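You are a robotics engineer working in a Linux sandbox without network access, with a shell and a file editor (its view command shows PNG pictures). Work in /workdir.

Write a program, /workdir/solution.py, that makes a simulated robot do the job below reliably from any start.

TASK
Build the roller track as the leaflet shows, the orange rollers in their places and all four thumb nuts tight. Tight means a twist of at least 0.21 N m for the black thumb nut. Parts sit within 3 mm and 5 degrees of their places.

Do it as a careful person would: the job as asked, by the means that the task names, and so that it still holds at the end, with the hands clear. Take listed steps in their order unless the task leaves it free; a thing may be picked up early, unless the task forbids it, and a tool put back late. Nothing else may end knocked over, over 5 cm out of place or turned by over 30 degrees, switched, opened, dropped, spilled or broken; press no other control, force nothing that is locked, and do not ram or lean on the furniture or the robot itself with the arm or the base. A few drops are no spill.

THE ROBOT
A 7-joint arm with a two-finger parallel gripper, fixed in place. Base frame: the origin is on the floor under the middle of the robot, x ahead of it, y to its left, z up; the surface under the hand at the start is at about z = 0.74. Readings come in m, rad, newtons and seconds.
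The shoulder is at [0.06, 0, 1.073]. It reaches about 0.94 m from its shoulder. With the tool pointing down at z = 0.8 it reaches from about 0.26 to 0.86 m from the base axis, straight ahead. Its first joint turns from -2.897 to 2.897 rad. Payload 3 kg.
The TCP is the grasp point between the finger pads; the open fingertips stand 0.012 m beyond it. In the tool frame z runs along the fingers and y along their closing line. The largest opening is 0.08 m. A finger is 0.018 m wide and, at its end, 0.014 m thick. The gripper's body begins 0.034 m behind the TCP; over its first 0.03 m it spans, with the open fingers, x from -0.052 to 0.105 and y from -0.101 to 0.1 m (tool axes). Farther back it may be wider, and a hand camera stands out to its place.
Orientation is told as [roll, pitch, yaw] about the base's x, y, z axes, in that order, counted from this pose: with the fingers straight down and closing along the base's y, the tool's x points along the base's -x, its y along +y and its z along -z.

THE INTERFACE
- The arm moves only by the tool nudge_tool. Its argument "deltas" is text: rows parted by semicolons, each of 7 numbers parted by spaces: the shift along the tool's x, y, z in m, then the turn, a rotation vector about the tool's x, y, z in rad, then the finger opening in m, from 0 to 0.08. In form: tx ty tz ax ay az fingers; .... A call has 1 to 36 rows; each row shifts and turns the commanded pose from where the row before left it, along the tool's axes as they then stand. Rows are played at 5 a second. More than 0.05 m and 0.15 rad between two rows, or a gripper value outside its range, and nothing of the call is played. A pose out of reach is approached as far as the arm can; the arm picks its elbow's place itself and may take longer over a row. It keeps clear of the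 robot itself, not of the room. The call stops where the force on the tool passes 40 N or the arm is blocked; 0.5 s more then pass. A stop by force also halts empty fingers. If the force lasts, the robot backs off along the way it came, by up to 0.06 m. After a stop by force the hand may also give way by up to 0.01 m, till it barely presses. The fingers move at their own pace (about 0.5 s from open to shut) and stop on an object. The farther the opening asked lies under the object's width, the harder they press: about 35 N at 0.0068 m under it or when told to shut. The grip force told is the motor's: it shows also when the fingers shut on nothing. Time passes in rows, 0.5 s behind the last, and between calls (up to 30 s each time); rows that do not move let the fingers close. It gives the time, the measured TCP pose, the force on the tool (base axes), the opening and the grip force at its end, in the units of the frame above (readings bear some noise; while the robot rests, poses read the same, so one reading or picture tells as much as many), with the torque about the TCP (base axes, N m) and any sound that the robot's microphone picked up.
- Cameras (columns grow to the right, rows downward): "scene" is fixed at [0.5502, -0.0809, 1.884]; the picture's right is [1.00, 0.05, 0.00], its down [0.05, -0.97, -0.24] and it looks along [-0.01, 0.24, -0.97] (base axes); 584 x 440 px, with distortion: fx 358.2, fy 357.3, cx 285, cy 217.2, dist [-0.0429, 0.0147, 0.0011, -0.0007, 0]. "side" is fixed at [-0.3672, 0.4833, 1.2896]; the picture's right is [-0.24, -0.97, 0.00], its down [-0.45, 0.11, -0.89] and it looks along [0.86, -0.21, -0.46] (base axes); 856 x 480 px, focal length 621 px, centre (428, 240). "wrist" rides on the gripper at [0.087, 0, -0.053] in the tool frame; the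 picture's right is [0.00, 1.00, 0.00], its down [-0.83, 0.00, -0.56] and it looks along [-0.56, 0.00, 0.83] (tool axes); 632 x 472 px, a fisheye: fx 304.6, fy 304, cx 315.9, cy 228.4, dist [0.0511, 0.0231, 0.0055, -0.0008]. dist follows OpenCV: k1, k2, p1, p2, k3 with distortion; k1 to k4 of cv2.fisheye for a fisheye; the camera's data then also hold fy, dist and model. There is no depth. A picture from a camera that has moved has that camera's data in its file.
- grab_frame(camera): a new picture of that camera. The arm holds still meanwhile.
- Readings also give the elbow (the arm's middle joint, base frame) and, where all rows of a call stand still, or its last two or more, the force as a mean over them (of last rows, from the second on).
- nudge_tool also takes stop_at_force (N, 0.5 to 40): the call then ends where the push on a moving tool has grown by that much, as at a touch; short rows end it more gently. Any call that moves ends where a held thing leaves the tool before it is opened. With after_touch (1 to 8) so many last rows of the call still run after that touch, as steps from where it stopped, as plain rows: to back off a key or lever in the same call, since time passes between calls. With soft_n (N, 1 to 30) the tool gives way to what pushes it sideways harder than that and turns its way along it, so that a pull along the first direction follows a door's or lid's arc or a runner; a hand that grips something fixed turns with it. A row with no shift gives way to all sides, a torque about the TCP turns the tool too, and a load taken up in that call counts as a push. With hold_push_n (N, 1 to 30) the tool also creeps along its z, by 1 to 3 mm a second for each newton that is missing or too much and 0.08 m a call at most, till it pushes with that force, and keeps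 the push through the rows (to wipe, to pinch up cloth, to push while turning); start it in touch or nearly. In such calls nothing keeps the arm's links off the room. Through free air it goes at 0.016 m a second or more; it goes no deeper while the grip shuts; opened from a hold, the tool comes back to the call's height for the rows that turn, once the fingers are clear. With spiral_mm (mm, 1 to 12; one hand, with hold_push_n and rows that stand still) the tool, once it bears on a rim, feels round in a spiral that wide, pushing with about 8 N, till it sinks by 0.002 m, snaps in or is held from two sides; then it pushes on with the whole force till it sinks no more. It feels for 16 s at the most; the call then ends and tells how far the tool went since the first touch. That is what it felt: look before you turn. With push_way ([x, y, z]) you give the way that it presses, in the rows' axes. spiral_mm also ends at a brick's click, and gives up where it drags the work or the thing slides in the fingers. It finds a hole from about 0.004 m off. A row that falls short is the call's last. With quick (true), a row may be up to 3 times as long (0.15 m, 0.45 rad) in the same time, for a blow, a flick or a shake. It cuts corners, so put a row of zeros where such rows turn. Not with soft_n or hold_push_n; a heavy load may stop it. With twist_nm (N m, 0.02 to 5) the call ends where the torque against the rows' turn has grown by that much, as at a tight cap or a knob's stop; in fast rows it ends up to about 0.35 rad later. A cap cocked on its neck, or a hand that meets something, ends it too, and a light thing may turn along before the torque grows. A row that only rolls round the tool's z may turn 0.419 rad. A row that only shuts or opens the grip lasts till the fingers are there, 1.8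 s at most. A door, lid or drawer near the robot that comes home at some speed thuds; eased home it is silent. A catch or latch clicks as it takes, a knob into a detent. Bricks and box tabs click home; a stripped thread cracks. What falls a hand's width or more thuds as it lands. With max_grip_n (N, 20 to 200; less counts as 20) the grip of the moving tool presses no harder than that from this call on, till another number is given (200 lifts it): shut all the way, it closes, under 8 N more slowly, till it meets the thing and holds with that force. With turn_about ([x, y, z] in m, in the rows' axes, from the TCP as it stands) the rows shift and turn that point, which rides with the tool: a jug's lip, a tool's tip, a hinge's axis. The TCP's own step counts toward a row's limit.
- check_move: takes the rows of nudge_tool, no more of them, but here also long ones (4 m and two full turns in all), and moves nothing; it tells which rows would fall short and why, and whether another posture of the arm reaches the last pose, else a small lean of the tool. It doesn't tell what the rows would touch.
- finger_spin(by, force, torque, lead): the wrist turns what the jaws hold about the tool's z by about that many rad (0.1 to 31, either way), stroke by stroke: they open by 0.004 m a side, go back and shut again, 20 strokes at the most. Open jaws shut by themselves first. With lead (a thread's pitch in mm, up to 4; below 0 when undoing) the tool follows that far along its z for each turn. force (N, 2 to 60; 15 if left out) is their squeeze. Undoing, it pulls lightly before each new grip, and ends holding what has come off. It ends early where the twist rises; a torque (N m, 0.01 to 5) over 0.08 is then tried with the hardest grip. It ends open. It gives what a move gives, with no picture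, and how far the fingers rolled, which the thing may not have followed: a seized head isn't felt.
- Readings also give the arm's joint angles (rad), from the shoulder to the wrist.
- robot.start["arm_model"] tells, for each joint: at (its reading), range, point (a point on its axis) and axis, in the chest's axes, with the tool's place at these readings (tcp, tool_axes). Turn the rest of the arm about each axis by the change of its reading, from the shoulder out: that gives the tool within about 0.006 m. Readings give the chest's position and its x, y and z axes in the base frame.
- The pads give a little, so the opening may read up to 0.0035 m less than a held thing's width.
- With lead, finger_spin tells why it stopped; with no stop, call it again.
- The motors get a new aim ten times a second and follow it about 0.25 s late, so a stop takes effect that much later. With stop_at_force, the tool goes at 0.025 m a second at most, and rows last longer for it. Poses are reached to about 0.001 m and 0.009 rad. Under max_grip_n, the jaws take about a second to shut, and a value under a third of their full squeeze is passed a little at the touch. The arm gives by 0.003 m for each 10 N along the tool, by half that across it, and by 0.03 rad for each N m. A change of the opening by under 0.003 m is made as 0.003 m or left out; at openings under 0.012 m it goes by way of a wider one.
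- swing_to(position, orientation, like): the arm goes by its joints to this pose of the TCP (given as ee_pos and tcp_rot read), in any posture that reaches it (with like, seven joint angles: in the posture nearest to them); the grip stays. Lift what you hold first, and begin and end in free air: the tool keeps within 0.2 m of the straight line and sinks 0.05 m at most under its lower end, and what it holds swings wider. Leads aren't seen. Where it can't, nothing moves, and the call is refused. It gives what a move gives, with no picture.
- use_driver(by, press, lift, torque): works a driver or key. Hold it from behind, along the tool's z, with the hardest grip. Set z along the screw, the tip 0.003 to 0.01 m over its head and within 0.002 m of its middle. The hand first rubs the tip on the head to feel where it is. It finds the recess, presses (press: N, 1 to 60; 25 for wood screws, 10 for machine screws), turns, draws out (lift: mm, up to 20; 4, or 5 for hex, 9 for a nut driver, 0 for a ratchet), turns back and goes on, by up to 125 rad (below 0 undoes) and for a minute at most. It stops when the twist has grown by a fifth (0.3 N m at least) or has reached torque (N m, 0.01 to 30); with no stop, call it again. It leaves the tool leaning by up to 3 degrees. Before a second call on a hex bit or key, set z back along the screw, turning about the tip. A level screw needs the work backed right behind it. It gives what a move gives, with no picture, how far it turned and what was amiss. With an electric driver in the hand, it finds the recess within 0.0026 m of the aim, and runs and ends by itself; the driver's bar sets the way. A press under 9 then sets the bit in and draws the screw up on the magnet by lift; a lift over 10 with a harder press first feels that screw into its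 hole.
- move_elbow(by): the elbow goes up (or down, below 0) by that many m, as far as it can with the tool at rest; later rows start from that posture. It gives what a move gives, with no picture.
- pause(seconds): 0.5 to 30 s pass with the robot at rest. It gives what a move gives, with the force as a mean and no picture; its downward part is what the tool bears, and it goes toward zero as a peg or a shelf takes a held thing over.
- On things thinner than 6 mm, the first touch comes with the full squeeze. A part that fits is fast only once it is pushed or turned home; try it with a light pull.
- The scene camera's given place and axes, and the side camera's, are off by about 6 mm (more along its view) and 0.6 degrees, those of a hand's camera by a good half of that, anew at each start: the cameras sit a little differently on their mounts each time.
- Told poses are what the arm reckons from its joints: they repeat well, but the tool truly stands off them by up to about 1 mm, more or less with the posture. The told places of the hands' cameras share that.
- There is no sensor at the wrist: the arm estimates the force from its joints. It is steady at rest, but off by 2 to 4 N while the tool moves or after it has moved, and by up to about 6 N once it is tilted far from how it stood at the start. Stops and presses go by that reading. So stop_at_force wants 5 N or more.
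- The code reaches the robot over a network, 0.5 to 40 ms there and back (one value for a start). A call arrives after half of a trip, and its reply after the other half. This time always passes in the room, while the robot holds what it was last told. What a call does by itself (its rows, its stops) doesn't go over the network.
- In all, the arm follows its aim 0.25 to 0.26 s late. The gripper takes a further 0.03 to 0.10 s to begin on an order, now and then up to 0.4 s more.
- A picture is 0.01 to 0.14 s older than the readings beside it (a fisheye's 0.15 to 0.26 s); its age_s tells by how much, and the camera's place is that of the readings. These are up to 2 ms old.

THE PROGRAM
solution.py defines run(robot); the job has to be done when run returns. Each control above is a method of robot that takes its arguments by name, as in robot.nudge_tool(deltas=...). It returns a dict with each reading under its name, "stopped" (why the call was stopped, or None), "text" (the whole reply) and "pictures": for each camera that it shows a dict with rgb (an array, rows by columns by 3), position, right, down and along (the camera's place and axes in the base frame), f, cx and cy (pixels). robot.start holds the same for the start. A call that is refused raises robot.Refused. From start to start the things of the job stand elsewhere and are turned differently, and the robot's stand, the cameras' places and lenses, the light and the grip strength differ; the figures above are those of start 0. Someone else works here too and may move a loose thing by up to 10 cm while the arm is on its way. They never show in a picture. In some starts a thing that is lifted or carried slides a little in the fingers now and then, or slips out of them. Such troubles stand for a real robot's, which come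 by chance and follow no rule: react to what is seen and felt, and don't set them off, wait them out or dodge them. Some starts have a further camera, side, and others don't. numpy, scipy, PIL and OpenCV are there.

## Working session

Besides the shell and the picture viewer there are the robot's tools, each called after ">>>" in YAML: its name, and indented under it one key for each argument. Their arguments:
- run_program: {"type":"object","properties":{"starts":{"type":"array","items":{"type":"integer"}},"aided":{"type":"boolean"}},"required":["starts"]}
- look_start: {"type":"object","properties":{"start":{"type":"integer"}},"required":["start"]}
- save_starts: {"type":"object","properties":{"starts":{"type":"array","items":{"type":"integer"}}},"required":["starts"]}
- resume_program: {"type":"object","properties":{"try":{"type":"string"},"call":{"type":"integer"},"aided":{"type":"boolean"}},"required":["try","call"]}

Start 0 reads:
time_s: 0.0
ee_pos: [0.3642, 0.157, 1.0326]
tcp_rot: [0.0, 0.0, 0.002]
force: [0.0, 0.0, 0.0]
wrist_torque: [0.0, 0.0, 0.0]
width: 0.0799
grasp_force: 0.0
joint angles: [0.456, -0.609, 0.021, 2.754, 0.014, 0.995, 0.464]
elbow: [-0.042, -0.0481, 1.379]
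chest position: [0.0001, 0.0001, 1.0729]
chest axes: [[1.0, 0.0, 0.0], [0.0, 1.0, 0.0], [0.0, 0.0, 1.0]]
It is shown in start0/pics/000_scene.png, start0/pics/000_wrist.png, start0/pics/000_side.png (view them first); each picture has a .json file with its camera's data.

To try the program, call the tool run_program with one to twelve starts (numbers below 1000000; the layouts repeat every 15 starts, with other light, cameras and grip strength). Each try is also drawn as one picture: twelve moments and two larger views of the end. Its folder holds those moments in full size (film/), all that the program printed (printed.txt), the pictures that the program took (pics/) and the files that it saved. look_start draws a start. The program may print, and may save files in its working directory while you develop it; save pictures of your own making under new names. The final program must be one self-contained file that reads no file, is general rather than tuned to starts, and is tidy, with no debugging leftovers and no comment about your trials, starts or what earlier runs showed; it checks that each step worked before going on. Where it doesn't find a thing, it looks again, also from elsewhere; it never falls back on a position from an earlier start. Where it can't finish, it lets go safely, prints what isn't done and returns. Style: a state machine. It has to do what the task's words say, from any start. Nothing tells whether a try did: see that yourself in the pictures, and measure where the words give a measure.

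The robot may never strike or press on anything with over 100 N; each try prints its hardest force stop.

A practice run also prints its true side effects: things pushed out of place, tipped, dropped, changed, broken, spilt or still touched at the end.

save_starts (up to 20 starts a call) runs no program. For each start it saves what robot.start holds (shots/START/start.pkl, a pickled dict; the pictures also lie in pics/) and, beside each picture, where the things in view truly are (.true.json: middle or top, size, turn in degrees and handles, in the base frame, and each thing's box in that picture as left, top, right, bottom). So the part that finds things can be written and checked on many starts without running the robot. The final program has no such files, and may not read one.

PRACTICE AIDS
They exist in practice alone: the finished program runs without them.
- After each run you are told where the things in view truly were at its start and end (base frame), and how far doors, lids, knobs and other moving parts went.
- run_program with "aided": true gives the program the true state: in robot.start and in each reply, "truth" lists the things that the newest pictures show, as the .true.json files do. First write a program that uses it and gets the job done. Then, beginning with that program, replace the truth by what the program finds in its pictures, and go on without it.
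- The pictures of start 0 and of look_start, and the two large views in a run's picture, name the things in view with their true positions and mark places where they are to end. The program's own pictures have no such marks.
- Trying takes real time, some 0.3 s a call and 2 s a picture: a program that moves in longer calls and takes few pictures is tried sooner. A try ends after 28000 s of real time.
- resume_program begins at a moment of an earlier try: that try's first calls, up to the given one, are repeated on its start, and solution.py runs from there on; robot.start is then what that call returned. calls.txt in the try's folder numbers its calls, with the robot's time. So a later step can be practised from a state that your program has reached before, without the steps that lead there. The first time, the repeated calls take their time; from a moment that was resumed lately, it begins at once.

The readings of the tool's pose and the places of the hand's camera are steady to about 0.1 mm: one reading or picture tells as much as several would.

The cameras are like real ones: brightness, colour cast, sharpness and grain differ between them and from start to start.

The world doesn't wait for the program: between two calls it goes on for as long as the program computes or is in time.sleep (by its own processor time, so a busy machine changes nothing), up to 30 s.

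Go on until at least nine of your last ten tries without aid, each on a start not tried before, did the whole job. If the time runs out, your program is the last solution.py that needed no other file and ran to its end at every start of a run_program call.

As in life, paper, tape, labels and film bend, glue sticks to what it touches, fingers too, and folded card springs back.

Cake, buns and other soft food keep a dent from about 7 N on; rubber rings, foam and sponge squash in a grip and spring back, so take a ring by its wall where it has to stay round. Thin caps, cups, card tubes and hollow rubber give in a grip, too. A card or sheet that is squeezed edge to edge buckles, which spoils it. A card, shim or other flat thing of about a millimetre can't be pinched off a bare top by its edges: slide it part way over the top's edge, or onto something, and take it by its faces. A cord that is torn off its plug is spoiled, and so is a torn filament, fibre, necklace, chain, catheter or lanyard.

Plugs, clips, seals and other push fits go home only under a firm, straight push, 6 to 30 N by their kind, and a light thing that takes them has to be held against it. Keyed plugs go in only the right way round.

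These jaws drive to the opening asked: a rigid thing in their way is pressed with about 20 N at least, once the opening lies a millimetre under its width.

```bash
cd /workdir; ls -laR . | head -50; for f in start0/pics/*.json; do echo $f; cat $f; echo; done; nproc; free -g; python3 -c "import cv2, scipy, numpy; print(cv2.__version__, scipy.__version__, numpy.__version__)"; pip list 2>/dev/null
```

```text
.:
total 16
drwxr-xr-x  4 agent agent 4096 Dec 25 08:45 .
drwxr-xr-x 22 root  root  4096 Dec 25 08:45 ..
drwxr-xr-x  2 agent agent 4096 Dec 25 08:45 pics
drwxr-xr-x  3 agent agent 4096 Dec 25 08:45 start0

./pics:
total 8
drwxr-xr-x 2 agent agent 4096 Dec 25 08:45 .
drwxr-xr-x 4 agent agent 4096 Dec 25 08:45 ..

./start0:
total 12
drwxr-xr-x 3 agent agent 4096 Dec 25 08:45 .
drwxr-xr-x 4 agent agent 4096 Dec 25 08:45 ..
drwxr-xr-x 2 agent agent 4096 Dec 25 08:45 pics

./start0/pics:
total 1360
drwxr-xr-x 2 agent agent   4096 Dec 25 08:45 .
drwxr-xr-x 3 agent agent   4096 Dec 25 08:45 ..
-rw-r--r-- 1 agent agent    275 Jan  1  1970 000_scene.json
-rw-r--r-- 1 agent agent 324111 Jan  1  1970 000_scene.png
-rw-r--r-- 1 agent agent    200 Jan  1  1970 000_side.json
-rw-r--r-- 1 agent agent 598519 Jan  1  1970 000_side.png
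-rw-r--r-- 1 agent agent    272 Jan  1  1970 000_wrist.json
-rw-r--r-- 1 agent agent 440159 Jan  1  1970 000_wrist.png
start0/pics/000_scene.json
{"position": [0.5502, -0.0809, 1.884], "right": [0.9986, 0.052, 0.0], "down": [0.0506, -0.9706, -0.2354], "along": [-0.0122, 0.2351, -0.9719], "f": 358.2, "cx": 285.0, "cy": 217.2, "fy": 357.3, "dist": [-0.0429, 0.0147, 0.0011, -0.0007, 0], "model": "radial", "age_s": 0.063}
start0/pics/000_side.json
{"position": [-0.3672, 0.4833, 1.2896], "right": [-0.2388, -0.9711, 0.0], "down": [-0.4498, 0.1106, -0.8862], "along": [0.8606, -0.2116, -0.4632], "f": 621.2, "cx": 428.0, "cy": 240.0, "age_s": 0.107}
start0/pics/000_wrist.json
{"position": [0.2776, 0.1562, 1.0858], "right": [-0.0016, 1.0, -0.0007], "down": [0.8263, 0.0017, 0.5633], "along": [0.5633, 0.0003, -0.8263], "f": 304.6, "cx": 315.9, "cy": 228.4, "fy": 304.0, "dist": [0.0511, 0.0231, 0.0055, -0.0008], "model": "fisheye", "age_s": 0.206}
2
               total        used        free      shared  buff/cache   available
Mem:               3           0           3           0           0           3
Swap:              0           0           0
4.12.0 1.16.1 2.3.5
```

View /workdir/start0/pics/000_scene.png

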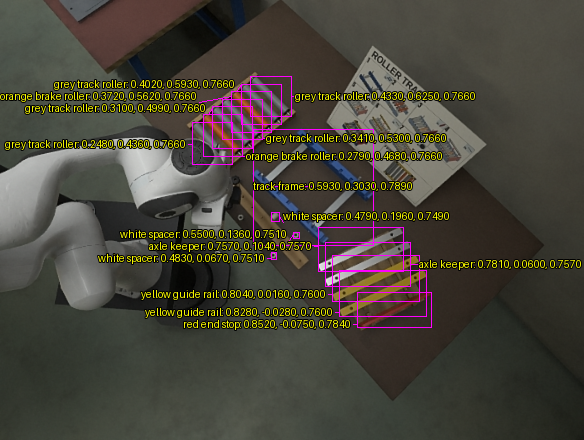

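View /workdir/start0/pics/000_wrist.png

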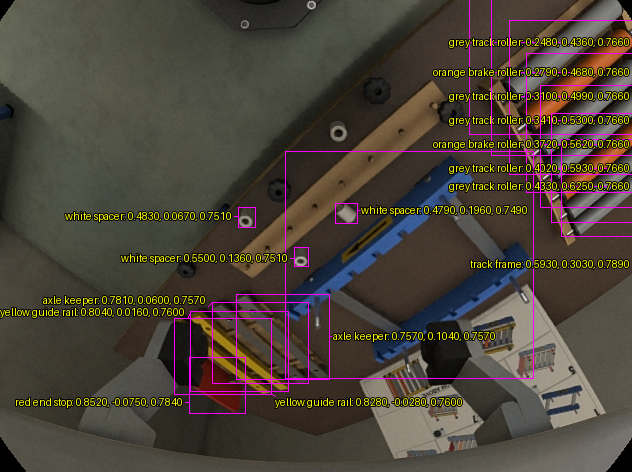

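View /workdir/start0/pics/000_side.png

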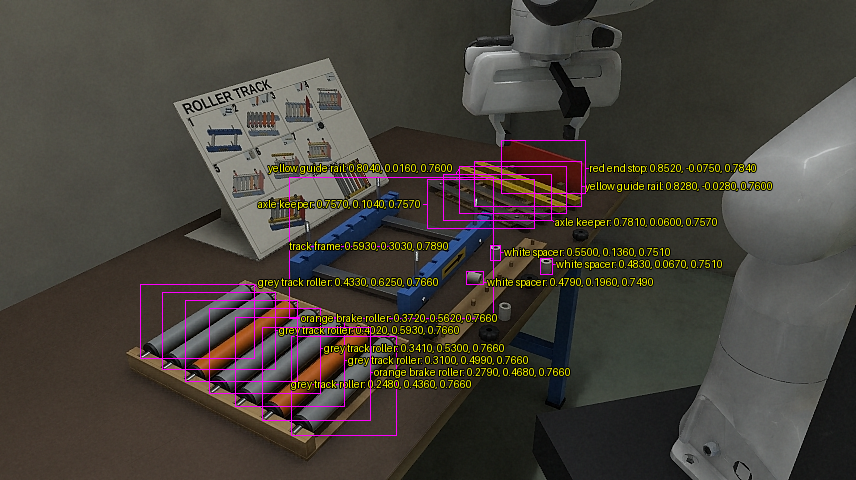

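>>> save_starts:
  starts: [0,1,2,3,4,5,6,7,8,9,10,11,12,13,14]

```text
shots/0: start.pkl, pics/000_scene.true.json, pics/000_wrist.true.json, pics/000_side.true.json
shots/1: start.pkl, pics/000_scene.true.json, pics/000_wrist.true.json, pics/000_side.true.json
shots/2: start.pkl, pics/000_scene.true.json, pics/000_wrist.true.json, pics/000_side.true.json
shots/3: start.pkl, pics/000_scene.true.json, pics/000_wrist.true.json, pics/000_side.true.json
shots/4: start.pkl, pics/000_scene.true.json, pics/000_wrist.true.json, pics/000_side.true.json
shots/5: start.pkl, pics/000_scene.true.json, pics/000_wrist.true.json, pics/000_side.true.json
shots/6: start.pkl, pics/000_scene.true.json, pics/000_wrist.true.json, pics/000_side.true.json
shots/7: start.pkl, pics/000_scene.true.json, pics/000_wrist.true.json, pics/000_side.true.json
shots/8: start.pkl, pics/000_scene.true.json, pics/000_wrist.true.json, pics/000_side.true.json
shots/9: start.pkl, pics/000_scene.true.json, pics/000_wrist.true.json, pics/000_side.true.json
shots/10: start.pkl, pics/000_scene.true.json, pics/000_wrist.true.json, pics/000_side.true.json
shots/11: start.pkl, pics/000_scene.true.json, pics/000_wrist.true.json, pics/000_side.true.json
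shots/12: start.pkl, pics/000_scene.true.json, pics/000_wrist.true.json, pics/000_side.true.json
shots/13: start.pkl, pics/000_scene.true.json, pics/000_wrist.true.json, pics/000_side.true.json
shots/14: start.pkl, pics/000_scene.true.json, pics/000_wrist.true.json, pics/000_side.true.json
```

```bash
cd /workdir; mkdir -p v; cat > mont.py <<'E'
import sys, cv2, numpy as np
def mont(ims, cols, out, scale=1.0):
    ims=[cv2.resize(i,None,fx=scale,fy=scale,interpolation=cv2.INTER_CUBIC if scale>1 else cv2.INTER_AREA) if scale!=1 else i for i in ims]
    h=max(i.shape[0] for i in ims); w=max(i.shape[1] for i in ims)
    rows=(len(ims)+cols-1)//cols
    M=np.zeros((rows*h,cols*w,3),np.uint8)
    for k,i in enumerate(ims):
        r,c=divmod(k,cols); M[r*h:r*h+i.shape[0],c*w:c*w+i.shape[1]]=i
    cv2.imwrite(out,M)
if __name__=='__main__':
    out=sys.argv[1]; cols=int(sys.argv[2]); sc=float(sys.argv[3])
    ims=[]
    for f in sys.argv[4:]:
        i=cv2.imread(f); cv2.putText(i,f[-28:],(3,14),0,0.45,(0,255,255),1); ims.append(i)
    mont(ims,cols,out,sc)
E
python3 mont.py v/a.png 3 1 shots/{0,1,2,3,4,5,6,7,8}/pics/000_scene.png; python3 mont.py v/b.png 3 1 shots/{9,10,11,12,13,14}/pics/000_scene.png
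```

```text
(no output)
```

View /workdir/v/a.png

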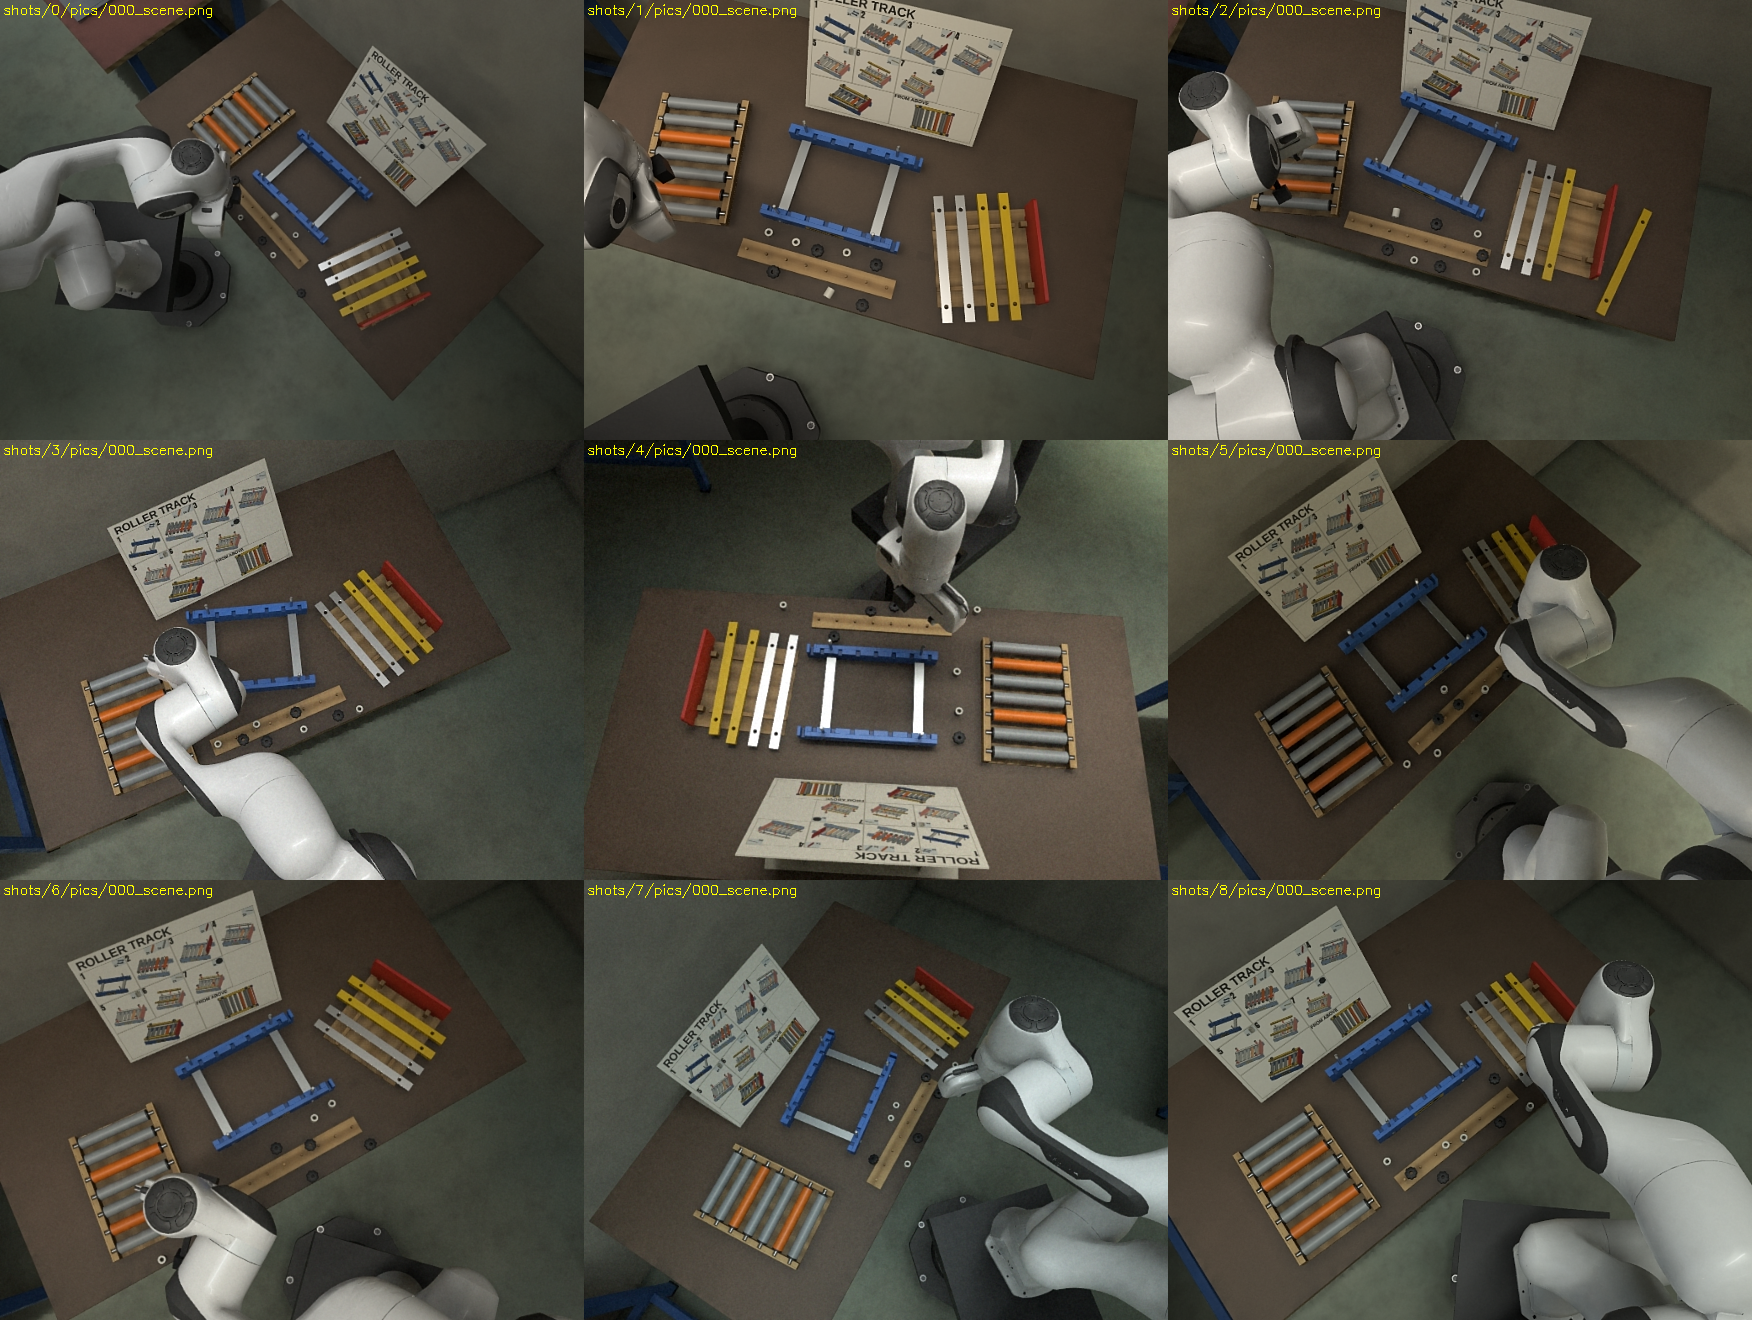

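View /workdir/v/b.png

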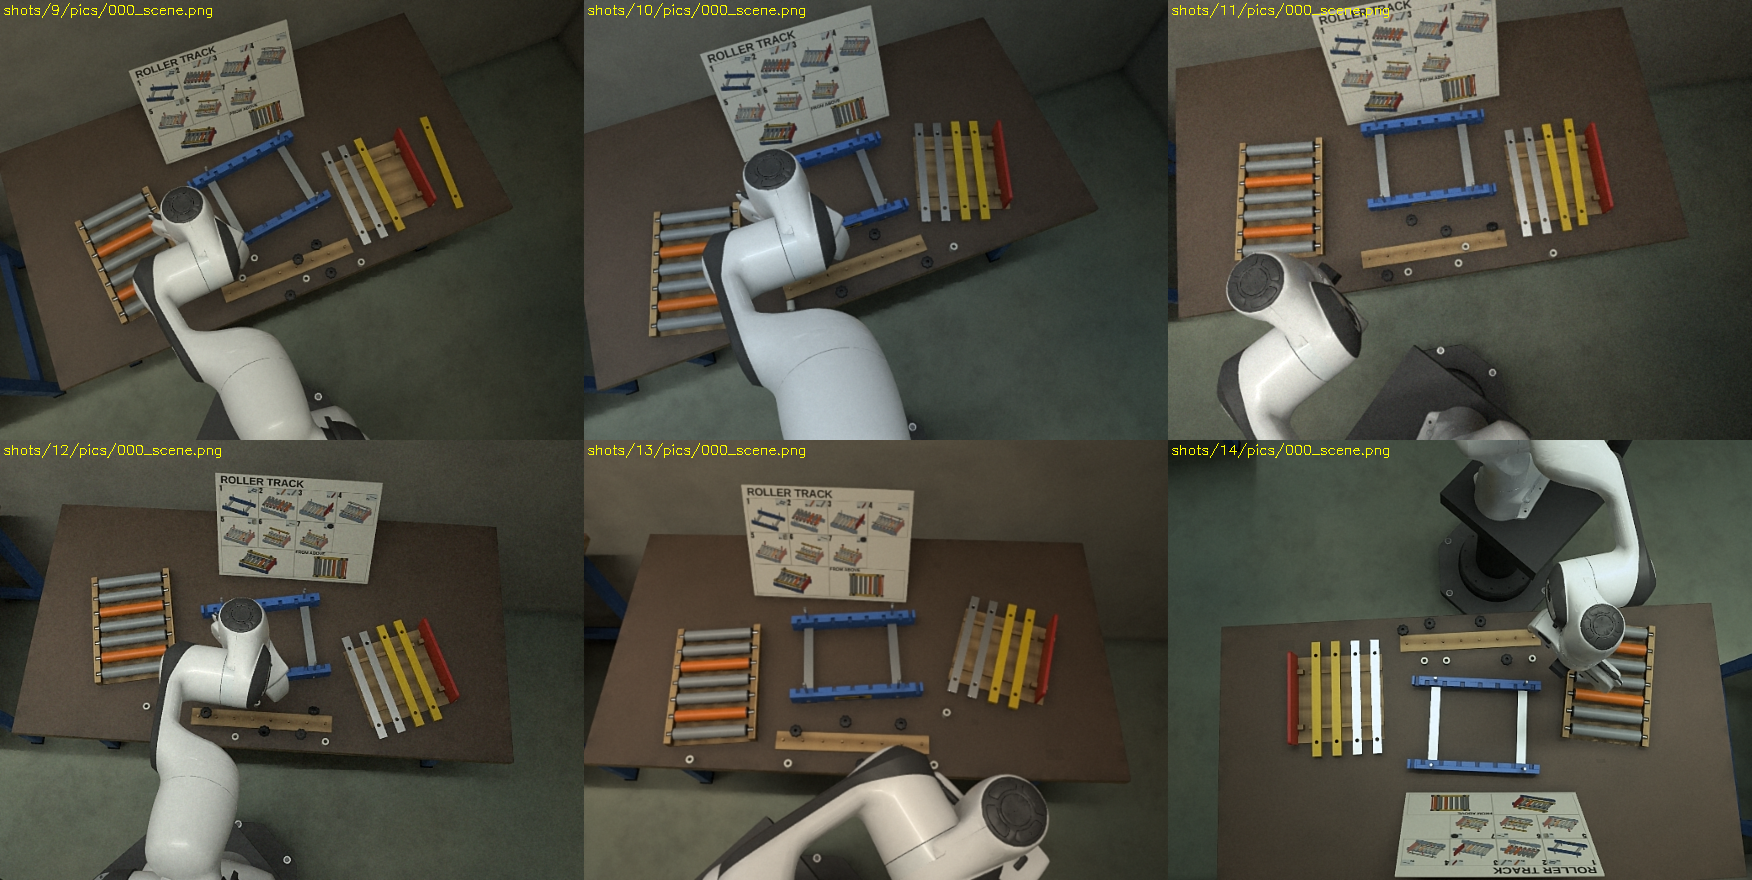

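```bash
cd /workdir; cat > tr.py <<'E'
import json,glob,pickle,sys
for s in range(15):
    d=pickle.load(open(f'shots/{s}/start.pkl','rb'))
    print('== start',s,d['ee_pos'],d['tcp_rot'],d['joint angles'],d['chest position'],list(d['pictures']))
    seen={}
    for f in glob.glob(f'shots/{s}/pics/*.true.json'):
        for t in json.load(open(f))['things']:
            seen[(t['name'],tuple(t['centre']))]=t
    for k,t in sorted(seen.items()):
        if 'roller' in t['name'] and 'grey' in t['name']: continue
        print('  ',t['name'],t['centre'],t['size'],t['yaw'],t['tilt'],t['foot_top_z'],{a:b for a,b in t.items() if a not in('name','centre','size','yaw','tilt','foot_top_z','box')})
E
python3 tr.py
```

```text
== start 0 [0.3642, 0.157, 1.0326] [0.0, 0.0, 0.002] [0.456, -0.609, 0.021, 2.754, 0.014, 0.995, 0.464] [0.0001, 0.0001, 1.0729] ['scene', 'wrist', 'side']
   axle keeper [0.757, 0.104, 0.757] [0.29, 0.022, 0.006] 28.0 0 [0.754, 0.76] {}
   axle keeper [0.781, 0.06, 0.757] [0.29, 0.022, 0.006] 28.0 0 [0.754, 0.76] {}
   orange brake roller [0.279, 0.468, 0.766] [0.028, 0.028, 0.206] 46.0 90 [0.752, 0.78] {}
   orange brake roller [0.372, 0.562, 0.766] [0.028, 0.028, 0.206] 46.0 90 [0.752, 0.78] {}
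   red end stop [0.852, -0.075, 0.784] [0.228, 0.008, 0.075] 28.0 0 [0.746, 0.821] {}
   track frame [0.593, 0.303, 0.789] [0.322, 0.228, 0.099] -42.0 0 [0.74, 0.839] {}
   white spacer [0.479, 0.196, 0.749] [0.018, 0.018, 0.022] -43.0 90 [0.738, 0.76] {}
   white spacer [0.483, 0.067, 0.751] [0.018, 0.018, 0.022] -81.0 0 [0.74, 0.762] {}
   white spacer [0.55, 0.136, 0.751] [0.018, 0.018, 0.022] 137.0 0 [0.74, 0.762] {}
   yellow guide rail [0.804, 0.016, 0.76] [0.29, 0.022, 0.012] 28.0 0 [0.754, 0.766] {}
   yellow guide rail [0.828, -0.028, 0.76] [0.29, 0.022, 0.012] 28.0 0 [0.754, 0.766] {}
== start 1 [0.3155, 0.4624, 1.0757] [-0.002, 0.0, 0.002] [1.063, -0.059, 0.003, 2.128, 0.0, 1.075, 1.066] [0.0001, -0.0, 1.073] ['scene', 'wrist', 'side']
   axle keeper [0.747, 0.158, 0.757] [0.29, 0.022, 0.006] 63.0 0 [0.754, 0.76] {}
   axle keeper [0.792, 0.135, 0.757] [0.29, 0.022, 0.006] 63.0 0 [0.754, 0.76] {}
   orange brake roller [0.308, 0.583, 0.766] [0.028, 0.028, 0.206] 54.0 90 [0.752, 0.78] {}
   orange brake roller [0.385, 0.69, 0.766] [0.028, 0.028, 0.206] 54.0 90 [0.752, 0.78] {}
   red end stop [0.928, 0.066, 0.784] [0.228, 0.008, 0.075] 63.0 0 [0.746, 0.821] {}
   track frame [0.63, 0.411, 0.789] [0.322, 0.228, 0.099] -45.0 0 [0.74, 0.839] {}
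   white spacer [0.476, 0.351, 0.751] [0.018, 0.018, 0.022] 5.0 0 [0.74, 0.762] {}
   white spacer [0.488, 0.215, 0.749] [0.018, 0.018, 0.022] 121.0 90 [0.736, 0.761] {}
   white spacer [0.565, 0.274, 0.751] [0.018, 0.018, 0.022] -141.0 0 [0.74, 0.762] {}
   yellow guide rail [0.836, 0.113, 0.76] [0.29, 0.022, 0.012] 63.0 0 [0.754, 0.766] {}
   yellow guide rail [0.881, 0.09, 0.76] [0.29, 0.022, 0.012] 63.0 0 [0.754, 0.766] {}
== start 2 [0.4737, -0.0893, 1.0255] [0.0, -0.002, 0.0] [-0.072, -0.321, -0.14, 2.539, -0.056, 0.922, -0.169] [-0.0002, 0.0001, 1.073] ['scene', 'wrist', 'side']
   axle keeper [0.175, -0.56, 0.757] [0.29, 0.022, 0.006] -45.0 0 [0.754, 0.76] {}
   axle keeper [0.211, -0.525, 0.757] [0.29, 0.022, 0.006] -45.0 0 [0.754, 0.76] {}
   orange brake roller [0.537, -0.081, 0.766] [0.028, 0.028, 0.206] -34.0 90 [0.752, 0.78] {}
   orange brake roller [0.646, -0.154, 0.766] [0.028, 0.028, 0.206] -34.0 90 [0.752, 0.78] {}
   red end stop [0.067, -0.668, 0.784] [0.228, 0.008, 0.075] -45.0 0 [0.746, 0.821] {}
   track frame [0.437, -0.432, 0.789] [0.322, 0.228, 0.099] -144.0 0 [0.74, 0.839] {}
   white spacer [0.214, -0.409, 0.751] [0.018, 0.018, 0.022] -177.0 0 [0.74, 0.762] {}
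   white spacer [0.232, -0.244, 0.751] [0.018, 0.018, 0.022] 27.0 0 [0.74, 0.762] {}
   white spacer [0.36, -0.261, 0.749] [0.018, 0.018, 0.022] -128.0 90 [0.738, 0.76] {}
   yellow guide rail [-0.016, -0.687, 0.746] [0.29, 0.022, 0.012] 122.0 0 [0.74, 0.752] {}
   yellow guide rail [0.14, -0.595, 0.76] [0.29, 0.022, 0.012] -45.0 0 [0.754, 0.766] {}
== start 3 [0.3636, 0.4258, 1.0454] [0.0, 0.0, 0.0] [0.948, -0.045, 0.005, 2.194, 0.0, 0.995, 0.951] [-0.0001, 0.0002, 1.0729] ['scene', 'wrist', 'side']
   axle keeper [0.678, 0.174, 0.757] [0.29, 0.022, 0.006] 59.0 0 [0.754, 0.76] {}
   axle keeper [0.721, 0.148, 0.757] [0.29, 0.022, 0.006] 59.0 0 [0.754, 0.76] {}
   orange brake roller [0.215, 0.547, 0.766] [0.028, 0.028, 0.206] 43.0 90 [0.752, 0.78] {}
   orange brake roller [0.311, 0.637, 0.766] [0.028, 0.028, 0.206] 43.0 90 [0.752, 0.78] {}
   red end stop [0.852, 0.069, 0.784] [0.228, 0.008, 0.075] 59.0 0 [0.746, 0.821] {}
   track frame [0.564, 0.418, 0.789] [0.322, 0.228, 0.099] 117.0 0 [0.74, 0.839] {}
   white spacer [0.301, 0.395, 0.759] [0.018, 0.018, 0.022] -45.0 0 [0.748, 0.77] {}
   white spacer [0.383, 0.325, 0.759] [0.018, 0.018, 0.022] 112.0 0 [0.748, 0.77] {}
   white spacer [0.416, 0.209, 0.751] [0.018, 0.018, 0.022] 145.0 0 [0.74, 0.762] {}
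   yellow guide rail [0.763, 0.123, 0.76] [0.29, 0.022, 0.012] 59.0 0 [0.754, 0.766] {}
   yellow guide rail [0.806, 0.097, 0.76] [0.29, 0.022, 0.012] 59.0 0 [0.754, 0.766] {}
== start 4 [0.3696, 0.3142, 1.0506] [-0.002, -0.002, 0.002] [0.789, -0.297, 0.003, 2.447, 0.0, 0.99, 0.792] [-0.0001, 0.0, 1.073] ['scene', 'wrist', 'side']
   axle keeper [0.647, 0.186, 0.757] [0.29, 0.022, 0.006] 42.0 0 [0.754, 0.76] {}
   axle keeper [0.681, 0.149, 0.757] [0.29, 0.022, 0.006] 42.0 0 [0.754, 0.76] {}
   orange brake roller [0.159, 0.535, 0.766] [0.028, 0.028, 0.206] 44.0 90 [0.752, 0.78] {}
   orange brake roller [0.254, 0.627, 0.766] [0.028, 0.028, 0.206] 44.0 90 [0.752, 0.78] {}
   red end stop [0.784, 0.036, 0.784] [0.228, 0.008, 0.075] 42.0 0 [0.746, 0.821] {}
   track frame [0.5, 0.333, 0.789] [0.322, 0.228, 0.099] -45.0 0 [0.74, 0.839] {}
   white spacer [0.135, 0.345, 0.751] [0.018, 0.018, 0.022] 68.0 0 [0.74, 0.762] {}
   white spacer [0.365, 0.505, 0.751] [0.018, 0.018, 0.022] -42.0 0 [0.74, 0.762] {}
   white spacer [0.509, 0.001, 0.751] [0.018, 0.018, 0.022] 90.0 0 [0.74, 0.762] {}
   yellow guide rail [0.715, 0.112, 0.76] [0.29, 0.022, 0.012] 42.0 0 [0.754, 0.766] {}
   yellow guide rail [0.738, 0.063, 0.76] [0.29, 0.022, 0.012] -135.0 0 [0.754, 0.766] {}
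== start 5 [0.4184, -0.3106, 1.0011] [0.0, 0.0, 0.0] [0.59, -0.428, -1.265, 2.386, -0.506, 0.956, -0.339] [-0.0, -0.0001, 1.0728] ['scene', 'wrist', 'side']
   axle keeper [0.606, -0.469, 0.757] [0.29, 0.022, 0.006] -14.0 0 [0.754, 0.76] {}
   axle keeper [0.618, -0.421, 0.757] [0.29, 0.022, 0.006] -14.0 0 [0.754, 0.76] {}
   orange brake roller [0.528, 0.192, 0.766] [0.028, 0.028, 0.206] -7.0 90 [0.752, 0.78] {}
   orange brake roller [0.659, 0.176, 0.766] [0.028, 0.028, 0.206] -7.0 90 [0.752, 0.78] {}
   red end stop [0.569, -0.618, 0.784] [0.228, 0.008, 0.075] -14.0 0 [0.746, 0.821] {}
   track frame [0.649, -0.156, 0.789] [0.322, 0.228, 0.099] -94.0 0 [0.74, 0.839] {}
   white spacer [0.391, -0.002, 0.751] [0.018, 0.018, 0.022] -54.0 0 [0.74, 0.762] {}
   white spacer [0.423, 0.071, 0.751] [0.018, 0.018, 0.022] 82.0 0 [0.74, 0.762] {}
   white spacer [0.497, -0.125, 0.751] [0.018, 0.018, 0.022] 33.0 0 [0.74, 0.762] {}
   yellow guide rail [0.581, -0.566, 0.76] [0.29, 0.022, 0.012] -14.0 0 [0.754, 0.766] {}
   yellow guide rail [0.594, -0.518, 0.76] [0.29, 0.022, 0.012] -14.0 0 [0.754, 0.766] {}
== start 6 [0.162, 0.4414, 1.0088] [0.0, 0.0, 0.002] [1.333, -0.202, 0.01, 2.47, 0.003, 0.873, 1.34] [0.0001, 0.0002, 1.0731] ['scene', 'wrist', 'side']
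   axle keeper [0.613, 0.217, 0.757] [0.29, 0.022, 0.006] 69.0 0 [0.754, 0.76] {}
   axle keeper [0.66, 0.2, 0.757] [0.29, 0.022, 0.006] 69.0 0 [0.754, 0.76] {}
   orange brake roller [0.094, 0.604, 0.766] [0.028, 0.028, 0.206] 41.0 90 [0.752, 0.78] {}
   orange brake roller [0.193, 0.691, 0.766] [0.028, 0.028, 0.206] 41.0 90 [0.752, 0.78] {}
   red end stop [0.803, 0.146, 0.784] [0.228, 0.008, 0.075] 69.0 0 [0.746, 0.821] {}
   track frame [0.474, 0.459, 0.789] [0.322, 0.228, 0.099] -45.0 0 [0.74, 0.839] {}
   white spacer [0.007, 0.539, 0.751] [0.018, 0.018, 0.022] -1.0 0 [0.74, 0.762] {}
   white spacer [0.198, 0.484, 0.751] [0.018, 0.018, 0.022] 93.0 0 [0.74, 0.762] {}
   white spacer [0.469, 0.26, 0.751] [0.018, 0.018, 0.022] -133.0 0 [0.74, 0.762] {}
   yellow guide rail [0.707, 0.182, 0.76] [0.29, 0.022, 0.012] 69.0 0 [0.754, 0.766] {}
   yellow guide rail [0.754, 0.164, 0.76] [0.29, 0.022, 0.012] 69.0 0 [0.754, 0.766] {}
== start 7 [0.3837, 0.0778, 1.0876] [0.0, 0.0, -0.002] [0.351, -0.707, -0.103, 2.67, -0.072, 1.175, 0.302] [0.0, -0.0001, 1.0729] ['scene', 'wrist', 'side']
   axle keeper [0.698, 0.134, 0.757] [0.29, 0.022, 0.006] 31.0 0 [0.754, 0.76] {}
   axle keeper [0.724, 0.091, 0.757] [0.29, 0.022, 0.006] 31.0 0 [0.754, 0.76] {}
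   orange brake roller [0.261, 0.564, 0.766] [0.028, 0.028, 0.206] 49.0 90 [0.752, 0.78] {}
   orange brake roller [0.347, 0.664, 0.766] [0.028, 0.028, 0.206] 49.0 90 [0.752, 0.78] {}
   red end stop [0.803, -0.04, 0.784] [0.228, 0.008, 0.075] 31.0 0 [0.746, 0.821] {}
   track frame [0.581, 0.352, 0.789] [0.322, 0.228, 0.099] -38.0 0 [0.74, 0.839] {}
   white spacer [0.318, 0.23, 0.751] [0.018, 0.018, 0.022] 27.0 0 [0.74, 0.762] {}
   white spacer [0.458, 0.236, 0.751] [0.018, 0.018, 0.022] -66.0 0 [0.74, 0.762] {}
   white spacer [0.566, 0.0, 0.751] [0.018, 0.018, 0.022] 91.0 0 [0.74, 0.762] {}
   yellow guide rail [0.75, 0.049, 0.76] [0.29, 0.022, 0.012] 31.0 0 [0.754, 0.766] {}
   yellow guide rail [0.776, 0.006, 0.76] [0.29, 0.022, 0.012] 31.0 0 [0.754, 0.766] {}
== start 8 [0.4143, 0.0311, 1.0321] [0.0, 0.0, 0.0] [0.086, -0.557, 0.003, 2.719, 0.002, 0.979, 0.086] [0.0001, 0.0, 1.073] ['scene', 'wrist', 'side']
   axle keeper [0.57, 0.168, 0.757] [0.29, 0.022, 0.006] 40.0 0 [0.754, 0.76] {}
   axle keeper [0.602, 0.13, 0.757] [0.29, 0.022, 0.006] 40.0 0 [0.754, 0.76] {}
   orange brake roller [0.103, 0.531, 0.766] [0.028, 0.028, 0.206] 42.0 90 [0.752, 0.78] {}
   orange brake roller [0.2, 0.62, 0.766] [0.028, 0.028, 0.206] 42.0 90 [0.752, 0.78] {}
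   red end stop [0.702, 0.013, 0.784] [0.228, 0.008, 0.075] 40.0 0 [0.746, 0.821] {}
   track frame [0.47, 0.395, 0.789] [0.322, 0.228, 0.099] -46.0 0 [0.74, 0.839] {}
   white spacer [0.232, 0.406, 0.751] [0.018, 0.018, 0.022] 104.0 0 [0.74, 0.762] {}
   white spacer [0.284, 0.271, 0.759] [0.018, 0.018, 0.022] 67.0 0 [0.748, 0.77] {}
   white spacer [0.305, 0.229, 0.759] [0.018, 0.018, 0.022] 27.0 0 [0.748, 0.77] {}
   yellow guide rail [0.635, 0.092, 0.76] [0.29, 0.022, 0.012] 40.0 0 [0.754, 0.766] {}
   yellow guide rail [0.667, 0.054, 0.76] [0.29, 0.022, 0.012] 40.0 0 [0.754, 0.766] {}
== start 9 [0.357, 0.3288, 1.0734] [0.0, 0.0, 0.0] [0.808, -0.316, 0.026, 2.403, 0.01, 1.052, 0.827] [-0.0001, 0.0001, 1.0729] ['scene', 'wrist', 'side']
   axle keeper [0.701, 0.105, 0.757] [0.29, 0.022, 0.006] 45.0 0 [0.754, 0.76] {}
   axle keeper [0.737, 0.069, 0.757] [0.29, 0.022, 0.006] 45.0 0 [0.754, 0.76] {}
   orange brake roller [0.28, 0.492, 0.766] [0.028, 0.028, 0.206] 52.0 90 [0.752, 0.78] {}
   orange brake roller [0.361, 0.596, 0.766] [0.028, 0.028, 0.206] 52.0 90 [0.752, 0.78] {}
   red end stop [0.845, -0.039, 0.784] [0.228, 0.008, 0.075] 45.0 0 [0.746, 0.821] {}
   track frame [0.621, 0.329, 0.789] [0.322, 0.228, 0.099] 142.0 0 [0.74, 0.839] {}
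   white spacer [0.382, 0.272, 0.759] [0.018, 0.018, 0.022] -46.0 0 [0.748, 0.77] {}
   white spacer [0.445, 0.265, 0.751] [0.018, 0.018, 0.022] 121.0 0 [0.74, 0.762] {}
   white spacer [0.545, 0.001, 0.751] [0.018, 0.018, 0.022] -176.0 0 [0.74, 0.762] {}
   yellow guide rail [0.772, 0.034, 0.76] [0.29, 0.022, 0.012] 45.0 0 [0.754, 0.766] {}
   yellow guide rail [0.911, -0.107, 0.746] [0.29, 0.022, 0.012] -141.0 0 [0.74, 0.752] {}
== start 10 [0.427, 0.3598, 1.0211] [0.0, 0.0, -0.002] [0.768, -0.042, 0.007, 2.255, 0.0, 0.929, 0.777] [0.0001, 0.0001, 1.073] ['scene', 'wrist', 'side']
   axle keeper [0.796, 0.23, 0.757] [0.29, 0.022, 0.006] 26.0 0 [0.754, 0.76] {}
   axle keeper [0.818, 0.185, 0.757] [0.29, 0.022, 0.006] 26.0 0 [0.754, 0.76] {}
   orange brake roller [0.248, 0.577, 0.766] [0.028, 0.028, 0.206] 32.0 90 [0.752, 0.78] {}
   orange brake roller [0.36, 0.648, 0.766] [0.028, 0.028, 0.206] 32.0 90 [0.752, 0.78] {}
   red end stop [0.886, 0.048, 0.784] [0.228, 0.008, 0.075] 26.0 0 [0.746, 0.821] {}
   track frame [0.648, 0.415, 0.789] [0.322, 0.228, 0.099] -46.0 0 [0.74, 0.839] {}
   white spacer [0.336, 0.376, 0.749] [0.018, 0.018, 0.022] 126.0 90 [0.736, 0.762] {}
   white spacer [0.468, 0.377, 0.751] [0.018, 0.018, 0.022] 106.0 0 [0.74, 0.762] {}
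   white spacer [0.471, 0.535, 0.751] [0.018, 0.018, 0.022] -147.0 0 [0.74, 0.762] {}
   yellow guide rail [0.84, 0.14, 0.76] [0.29, 0.022, 0.012] 26.0 0 [0.754, 0.766] {}
   yellow guide rail [0.862, 0.095, 0.76] [0.29, 0.022, 0.012] 26.0 0 [0.754, 0.766] {}
== start 11 [0.1611, 0.3772, 1.0734] [0.0, 0.0, 0.0] [1.283, -0.485, 0.024, 2.553, 0.012, 1.073, 1.299] [0.0, 0.0, 1.0729] ['scene', 'wrist', 'side']
   axle keeper [0.648, 0.243, 0.757] [0.29, 0.022, 0.006] 44.0 0 [0.754, 0.76] {}
   axle keeper [0.683, 0.207, 0.757] [0.29, 0.022, 0.006] 44.0 0 [0.754, 0.76] {}
   orange brake roller [0.189, 0.65, 0.766] [0.028, 0.028, 0.206] 40.0 90 [0.752, 0.78] {}
   orange brake roller [0.29, 0.736, 0.766] [0.028, 0.028, 0.206] 40.0 90 [0.752, 0.78] {}
   red end stop [0.789, 0.096, 0.784] [0.228, 0.008, 0.075] 44.0 0 [0.746, 0.821] {}
   track frame [0.558, 0.465, 0.789] [0.322, 0.228, 0.099] -46.0 0 [0.74, 0.839] {}
   white spacer [0.297, 0.33, 0.751] [0.018, 0.018, 0.022] 156.0 0 [0.74, 0.762] {}
   white spacer [0.429, 0.252, 0.759] [0.018, 0.018, 0.022] 133.0 0 [0.748, 0.77] {}
   white spacer [0.545, 0.068, 0.751] [0.018, 0.018, 0.022] 157.0 0 [0.74, 0.762] {}
   yellow guide rail [0.717, 0.17, 0.76] [0.29, 0.022, 0.012] 44.0 0 [0.754, 0.766] {}
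   yellow guide rail [0.759, 0.138, 0.76] [0.29, 0.022, 0.012] -140.0 0 [0.754, 0.766] {}
== start 12 [0.3964, 0.2794, 1.062] [0.0, 0.0, 0.0] [0.677, -0.319, 0.016, 2.44, 0.005, 1.023, 0.688] [0.0, 0.0001, 1.0732] ['scene', 'wrist', 'side']
   axle keeper [0.641, 0.132, 0.757] [0.29, 0.022, 0.006] 66.0 0 [0.754, 0.76] {}
   axle keeper [0.686, 0.112, 0.757] [0.29, 0.022, 0.006] 66.0 0 [0.754, 0.76] {}
   orange brake roller [0.245, 0.6, 0.766] [0.028, 0.028, 0.206] 57.0 90 [0.752, 0.78] {}
   orange brake roller [0.317, 0.71, 0.766] [0.028, 0.028, 0.206] 57.0 90 [0.752, 0.78] {}
   red end stop [0.826, 0.05, 0.784] [0.228, 0.008, 0.075] 66.0 0 [0.746, 0.821] {}
   track frame [0.529, 0.399, 0.789] [0.322, 0.228, 0.099] 145.0 0 [0.74, 0.839] {}
   white spacer [0.181, 0.466, 0.751] [0.018, 0.018, 0.022] 20.0 0 [0.74, 0.762] {}
   white spacer [0.302, 0.252, 0.751] [0.018, 0.018, 0.022] 2.0 0 [0.74, 0.762] {}
   white spacer [0.465, 0.091, 0.751] [0.018, 0.018, 0.022] 12.0 0 [0.74, 0.762] {}
   yellow guide rail [0.732, 0.092, 0.76] [0.29, 0.022, 0.012] 66.0 0 [0.754, 0.766] {}
   yellow guide rail [0.778, 0.072, 0.76] [0.29, 0.022, 0.012] 66.0 0 [0.754, 0.766] {}
== start 13 [0.3918, -0.0995, 1.0779] [0.0, 0.002, -0.002] [-0.274, -0.644, -0.016, 2.658, -0.01, 1.129, -0.281] [0.0002, -0.0, 1.0729] ['scene', 'wrist', 'side']
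   axle keeper [0.807, 0.204, 0.757] [0.29, 0.022, 0.006] 30.0 0 [0.754, 0.76] {}
   axle keeper [0.832, 0.161, 0.757] [0.29, 0.022, 0.006] 30.0 0 [0.754, 0.76] {}
   orange brake roller [0.213, 0.486, 0.766] [0.028, 0.028, 0.206] 51.0 90 [0.752, 0.78] {}
   orange brake roller [0.297, 0.588, 0.766] [0.028, 0.028, 0.206] 51.0 90 [0.752, 0.78] {}
   red end stop [0.908, 0.028, 0.784] [0.228, 0.008, 0.075] 30.0 0 [0.746, 0.821] {}
   track frame [0.572, 0.368, 0.789] [0.322, 0.228, 0.099] -40.0 0 [0.74, 0.839] {}
   white spacer [0.111, 0.433, 0.751] [0.018, 0.018, 0.022] -120.0 0 [0.74, 0.762] {}
   white spacer [0.274, 0.269, 0.751] [0.018, 0.018, 0.022] 159.0 0 [0.74, 0.762] {}
   white spacer [0.516, 0.037, 0.751] [0.018, 0.018, 0.022] -41.0 0 [0.74, 0.762] {}
   yellow guide rail [0.856, 0.117, 0.76] [0.29, 0.022, 0.012] 30.0 0 [0.754, 0.766] {}
   yellow guide rail [0.881, 0.074, 0.76] [0.29, 0.022, 0.012] 30.0 0 [0.754, 0.766] {}
== start 14 [0.3683, 0.4157, 1.0613] [0.0, 0.0, 0.0] [0.925, -0.079, 0.007, 2.189, 0.002, 1.031, 0.932] [-0.0, -0.0002, 1.0729] ['scene', 'wrist', 'side']
   axle keeper [0.686, 0.128, 0.757] [0.29, 0.022, 0.006] 45.0 0 [0.754, 0.76] {}
   axle keeper [0.721, 0.092, 0.757] [0.29, 0.022, 0.006] 45.0 0 [0.754, 0.76] {}
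   orange brake roller [0.19, 0.491, 0.766] [0.028, 0.028, 0.206] 35.0 90 [0.752, 0.78] {}
   orange brake roller [0.298, 0.567, 0.766] [0.028, 0.028, 0.206] 35.0 90 [0.752, 0.78] {}
   red end stop [0.829, -0.016, 0.784] [0.228, 0.008, 0.075] 45.0 0 [0.746, 0.821] {}
   track frame [0.573, 0.361, 0.789] [0.322, 0.228, 0.099] -50.0 0 [0.74, 0.839] {}
   white spacer [0.291, 0.306, 0.759] [0.018, 0.018, 0.022] -9.0 0 [0.748, 0.77] {}
   white spacer [0.5, 0.199, 0.751] [0.018, 0.018, 0.022] -163.0 0 [0.74, 0.762] {}
   white spacer [0.538, 0.158, 0.751] [0.018, 0.018, 0.022] 93.0 0 [0.74, 0.762] {}
   yellow guide rail [0.756, 0.057, 0.76] [0.29, 0.022, 0.012] 45.0 0 [0.754, 0.766] {}
   yellow guide rail [0.792, 0.022, 0.76] [0.29, 0.022, 0.012] 45.0 0 [0.754, 0.766] {}
```

>>> look_start:
  start: 1

```text
time_s: 0.0
ee_pos: [0.3155, 0.4624, 1.0757]
tcp_rot: [-0.002, 0.0, 0.002]
force: [0.0, 0.0, 0.0]
wrist_torque: [0.0, 0.0, 0.0]
width: 0.0801
grasp_force: 0.0
joint angles: [1.063, -0.059, 0.003, 2.128, 0.0, 1.075, 1.066]
elbow: [0.091, 0.056, 1.393]
chest position: [0.0001, -0.0, 1.073]
chest axes: [[1.0, 0.0, 0.0], [0.0, 1.0, 0.0], [0.0, 0.0, 1.0]]
pictures: runs/002_start1/pics/000_scene.png, runs/002_start1/pics/000_wrist.png, runs/002_start1/pics/000_side.png
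```

View /workdir/runs/002_start1/pics/000_scene.png

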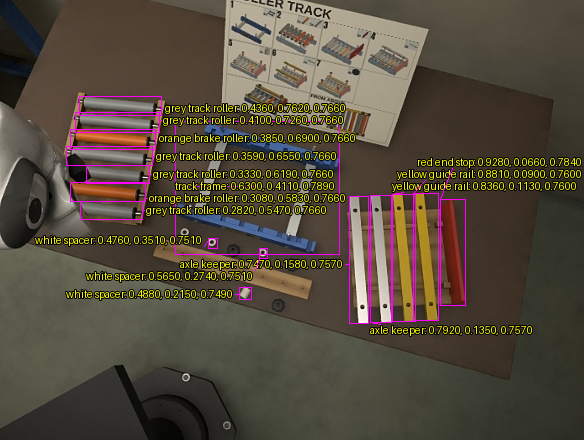

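```bash
cd /workdir; python3 mont.py v/a.png 2 1 shots/{0,1,2,3,4,5,6,7}/pics/000_side.png; python3 mont.py v/b.png 3 1 shots/{0,1,2,3,4,5,6,7,8}/pics/000_wrist.png
```

```text
(no output)
```

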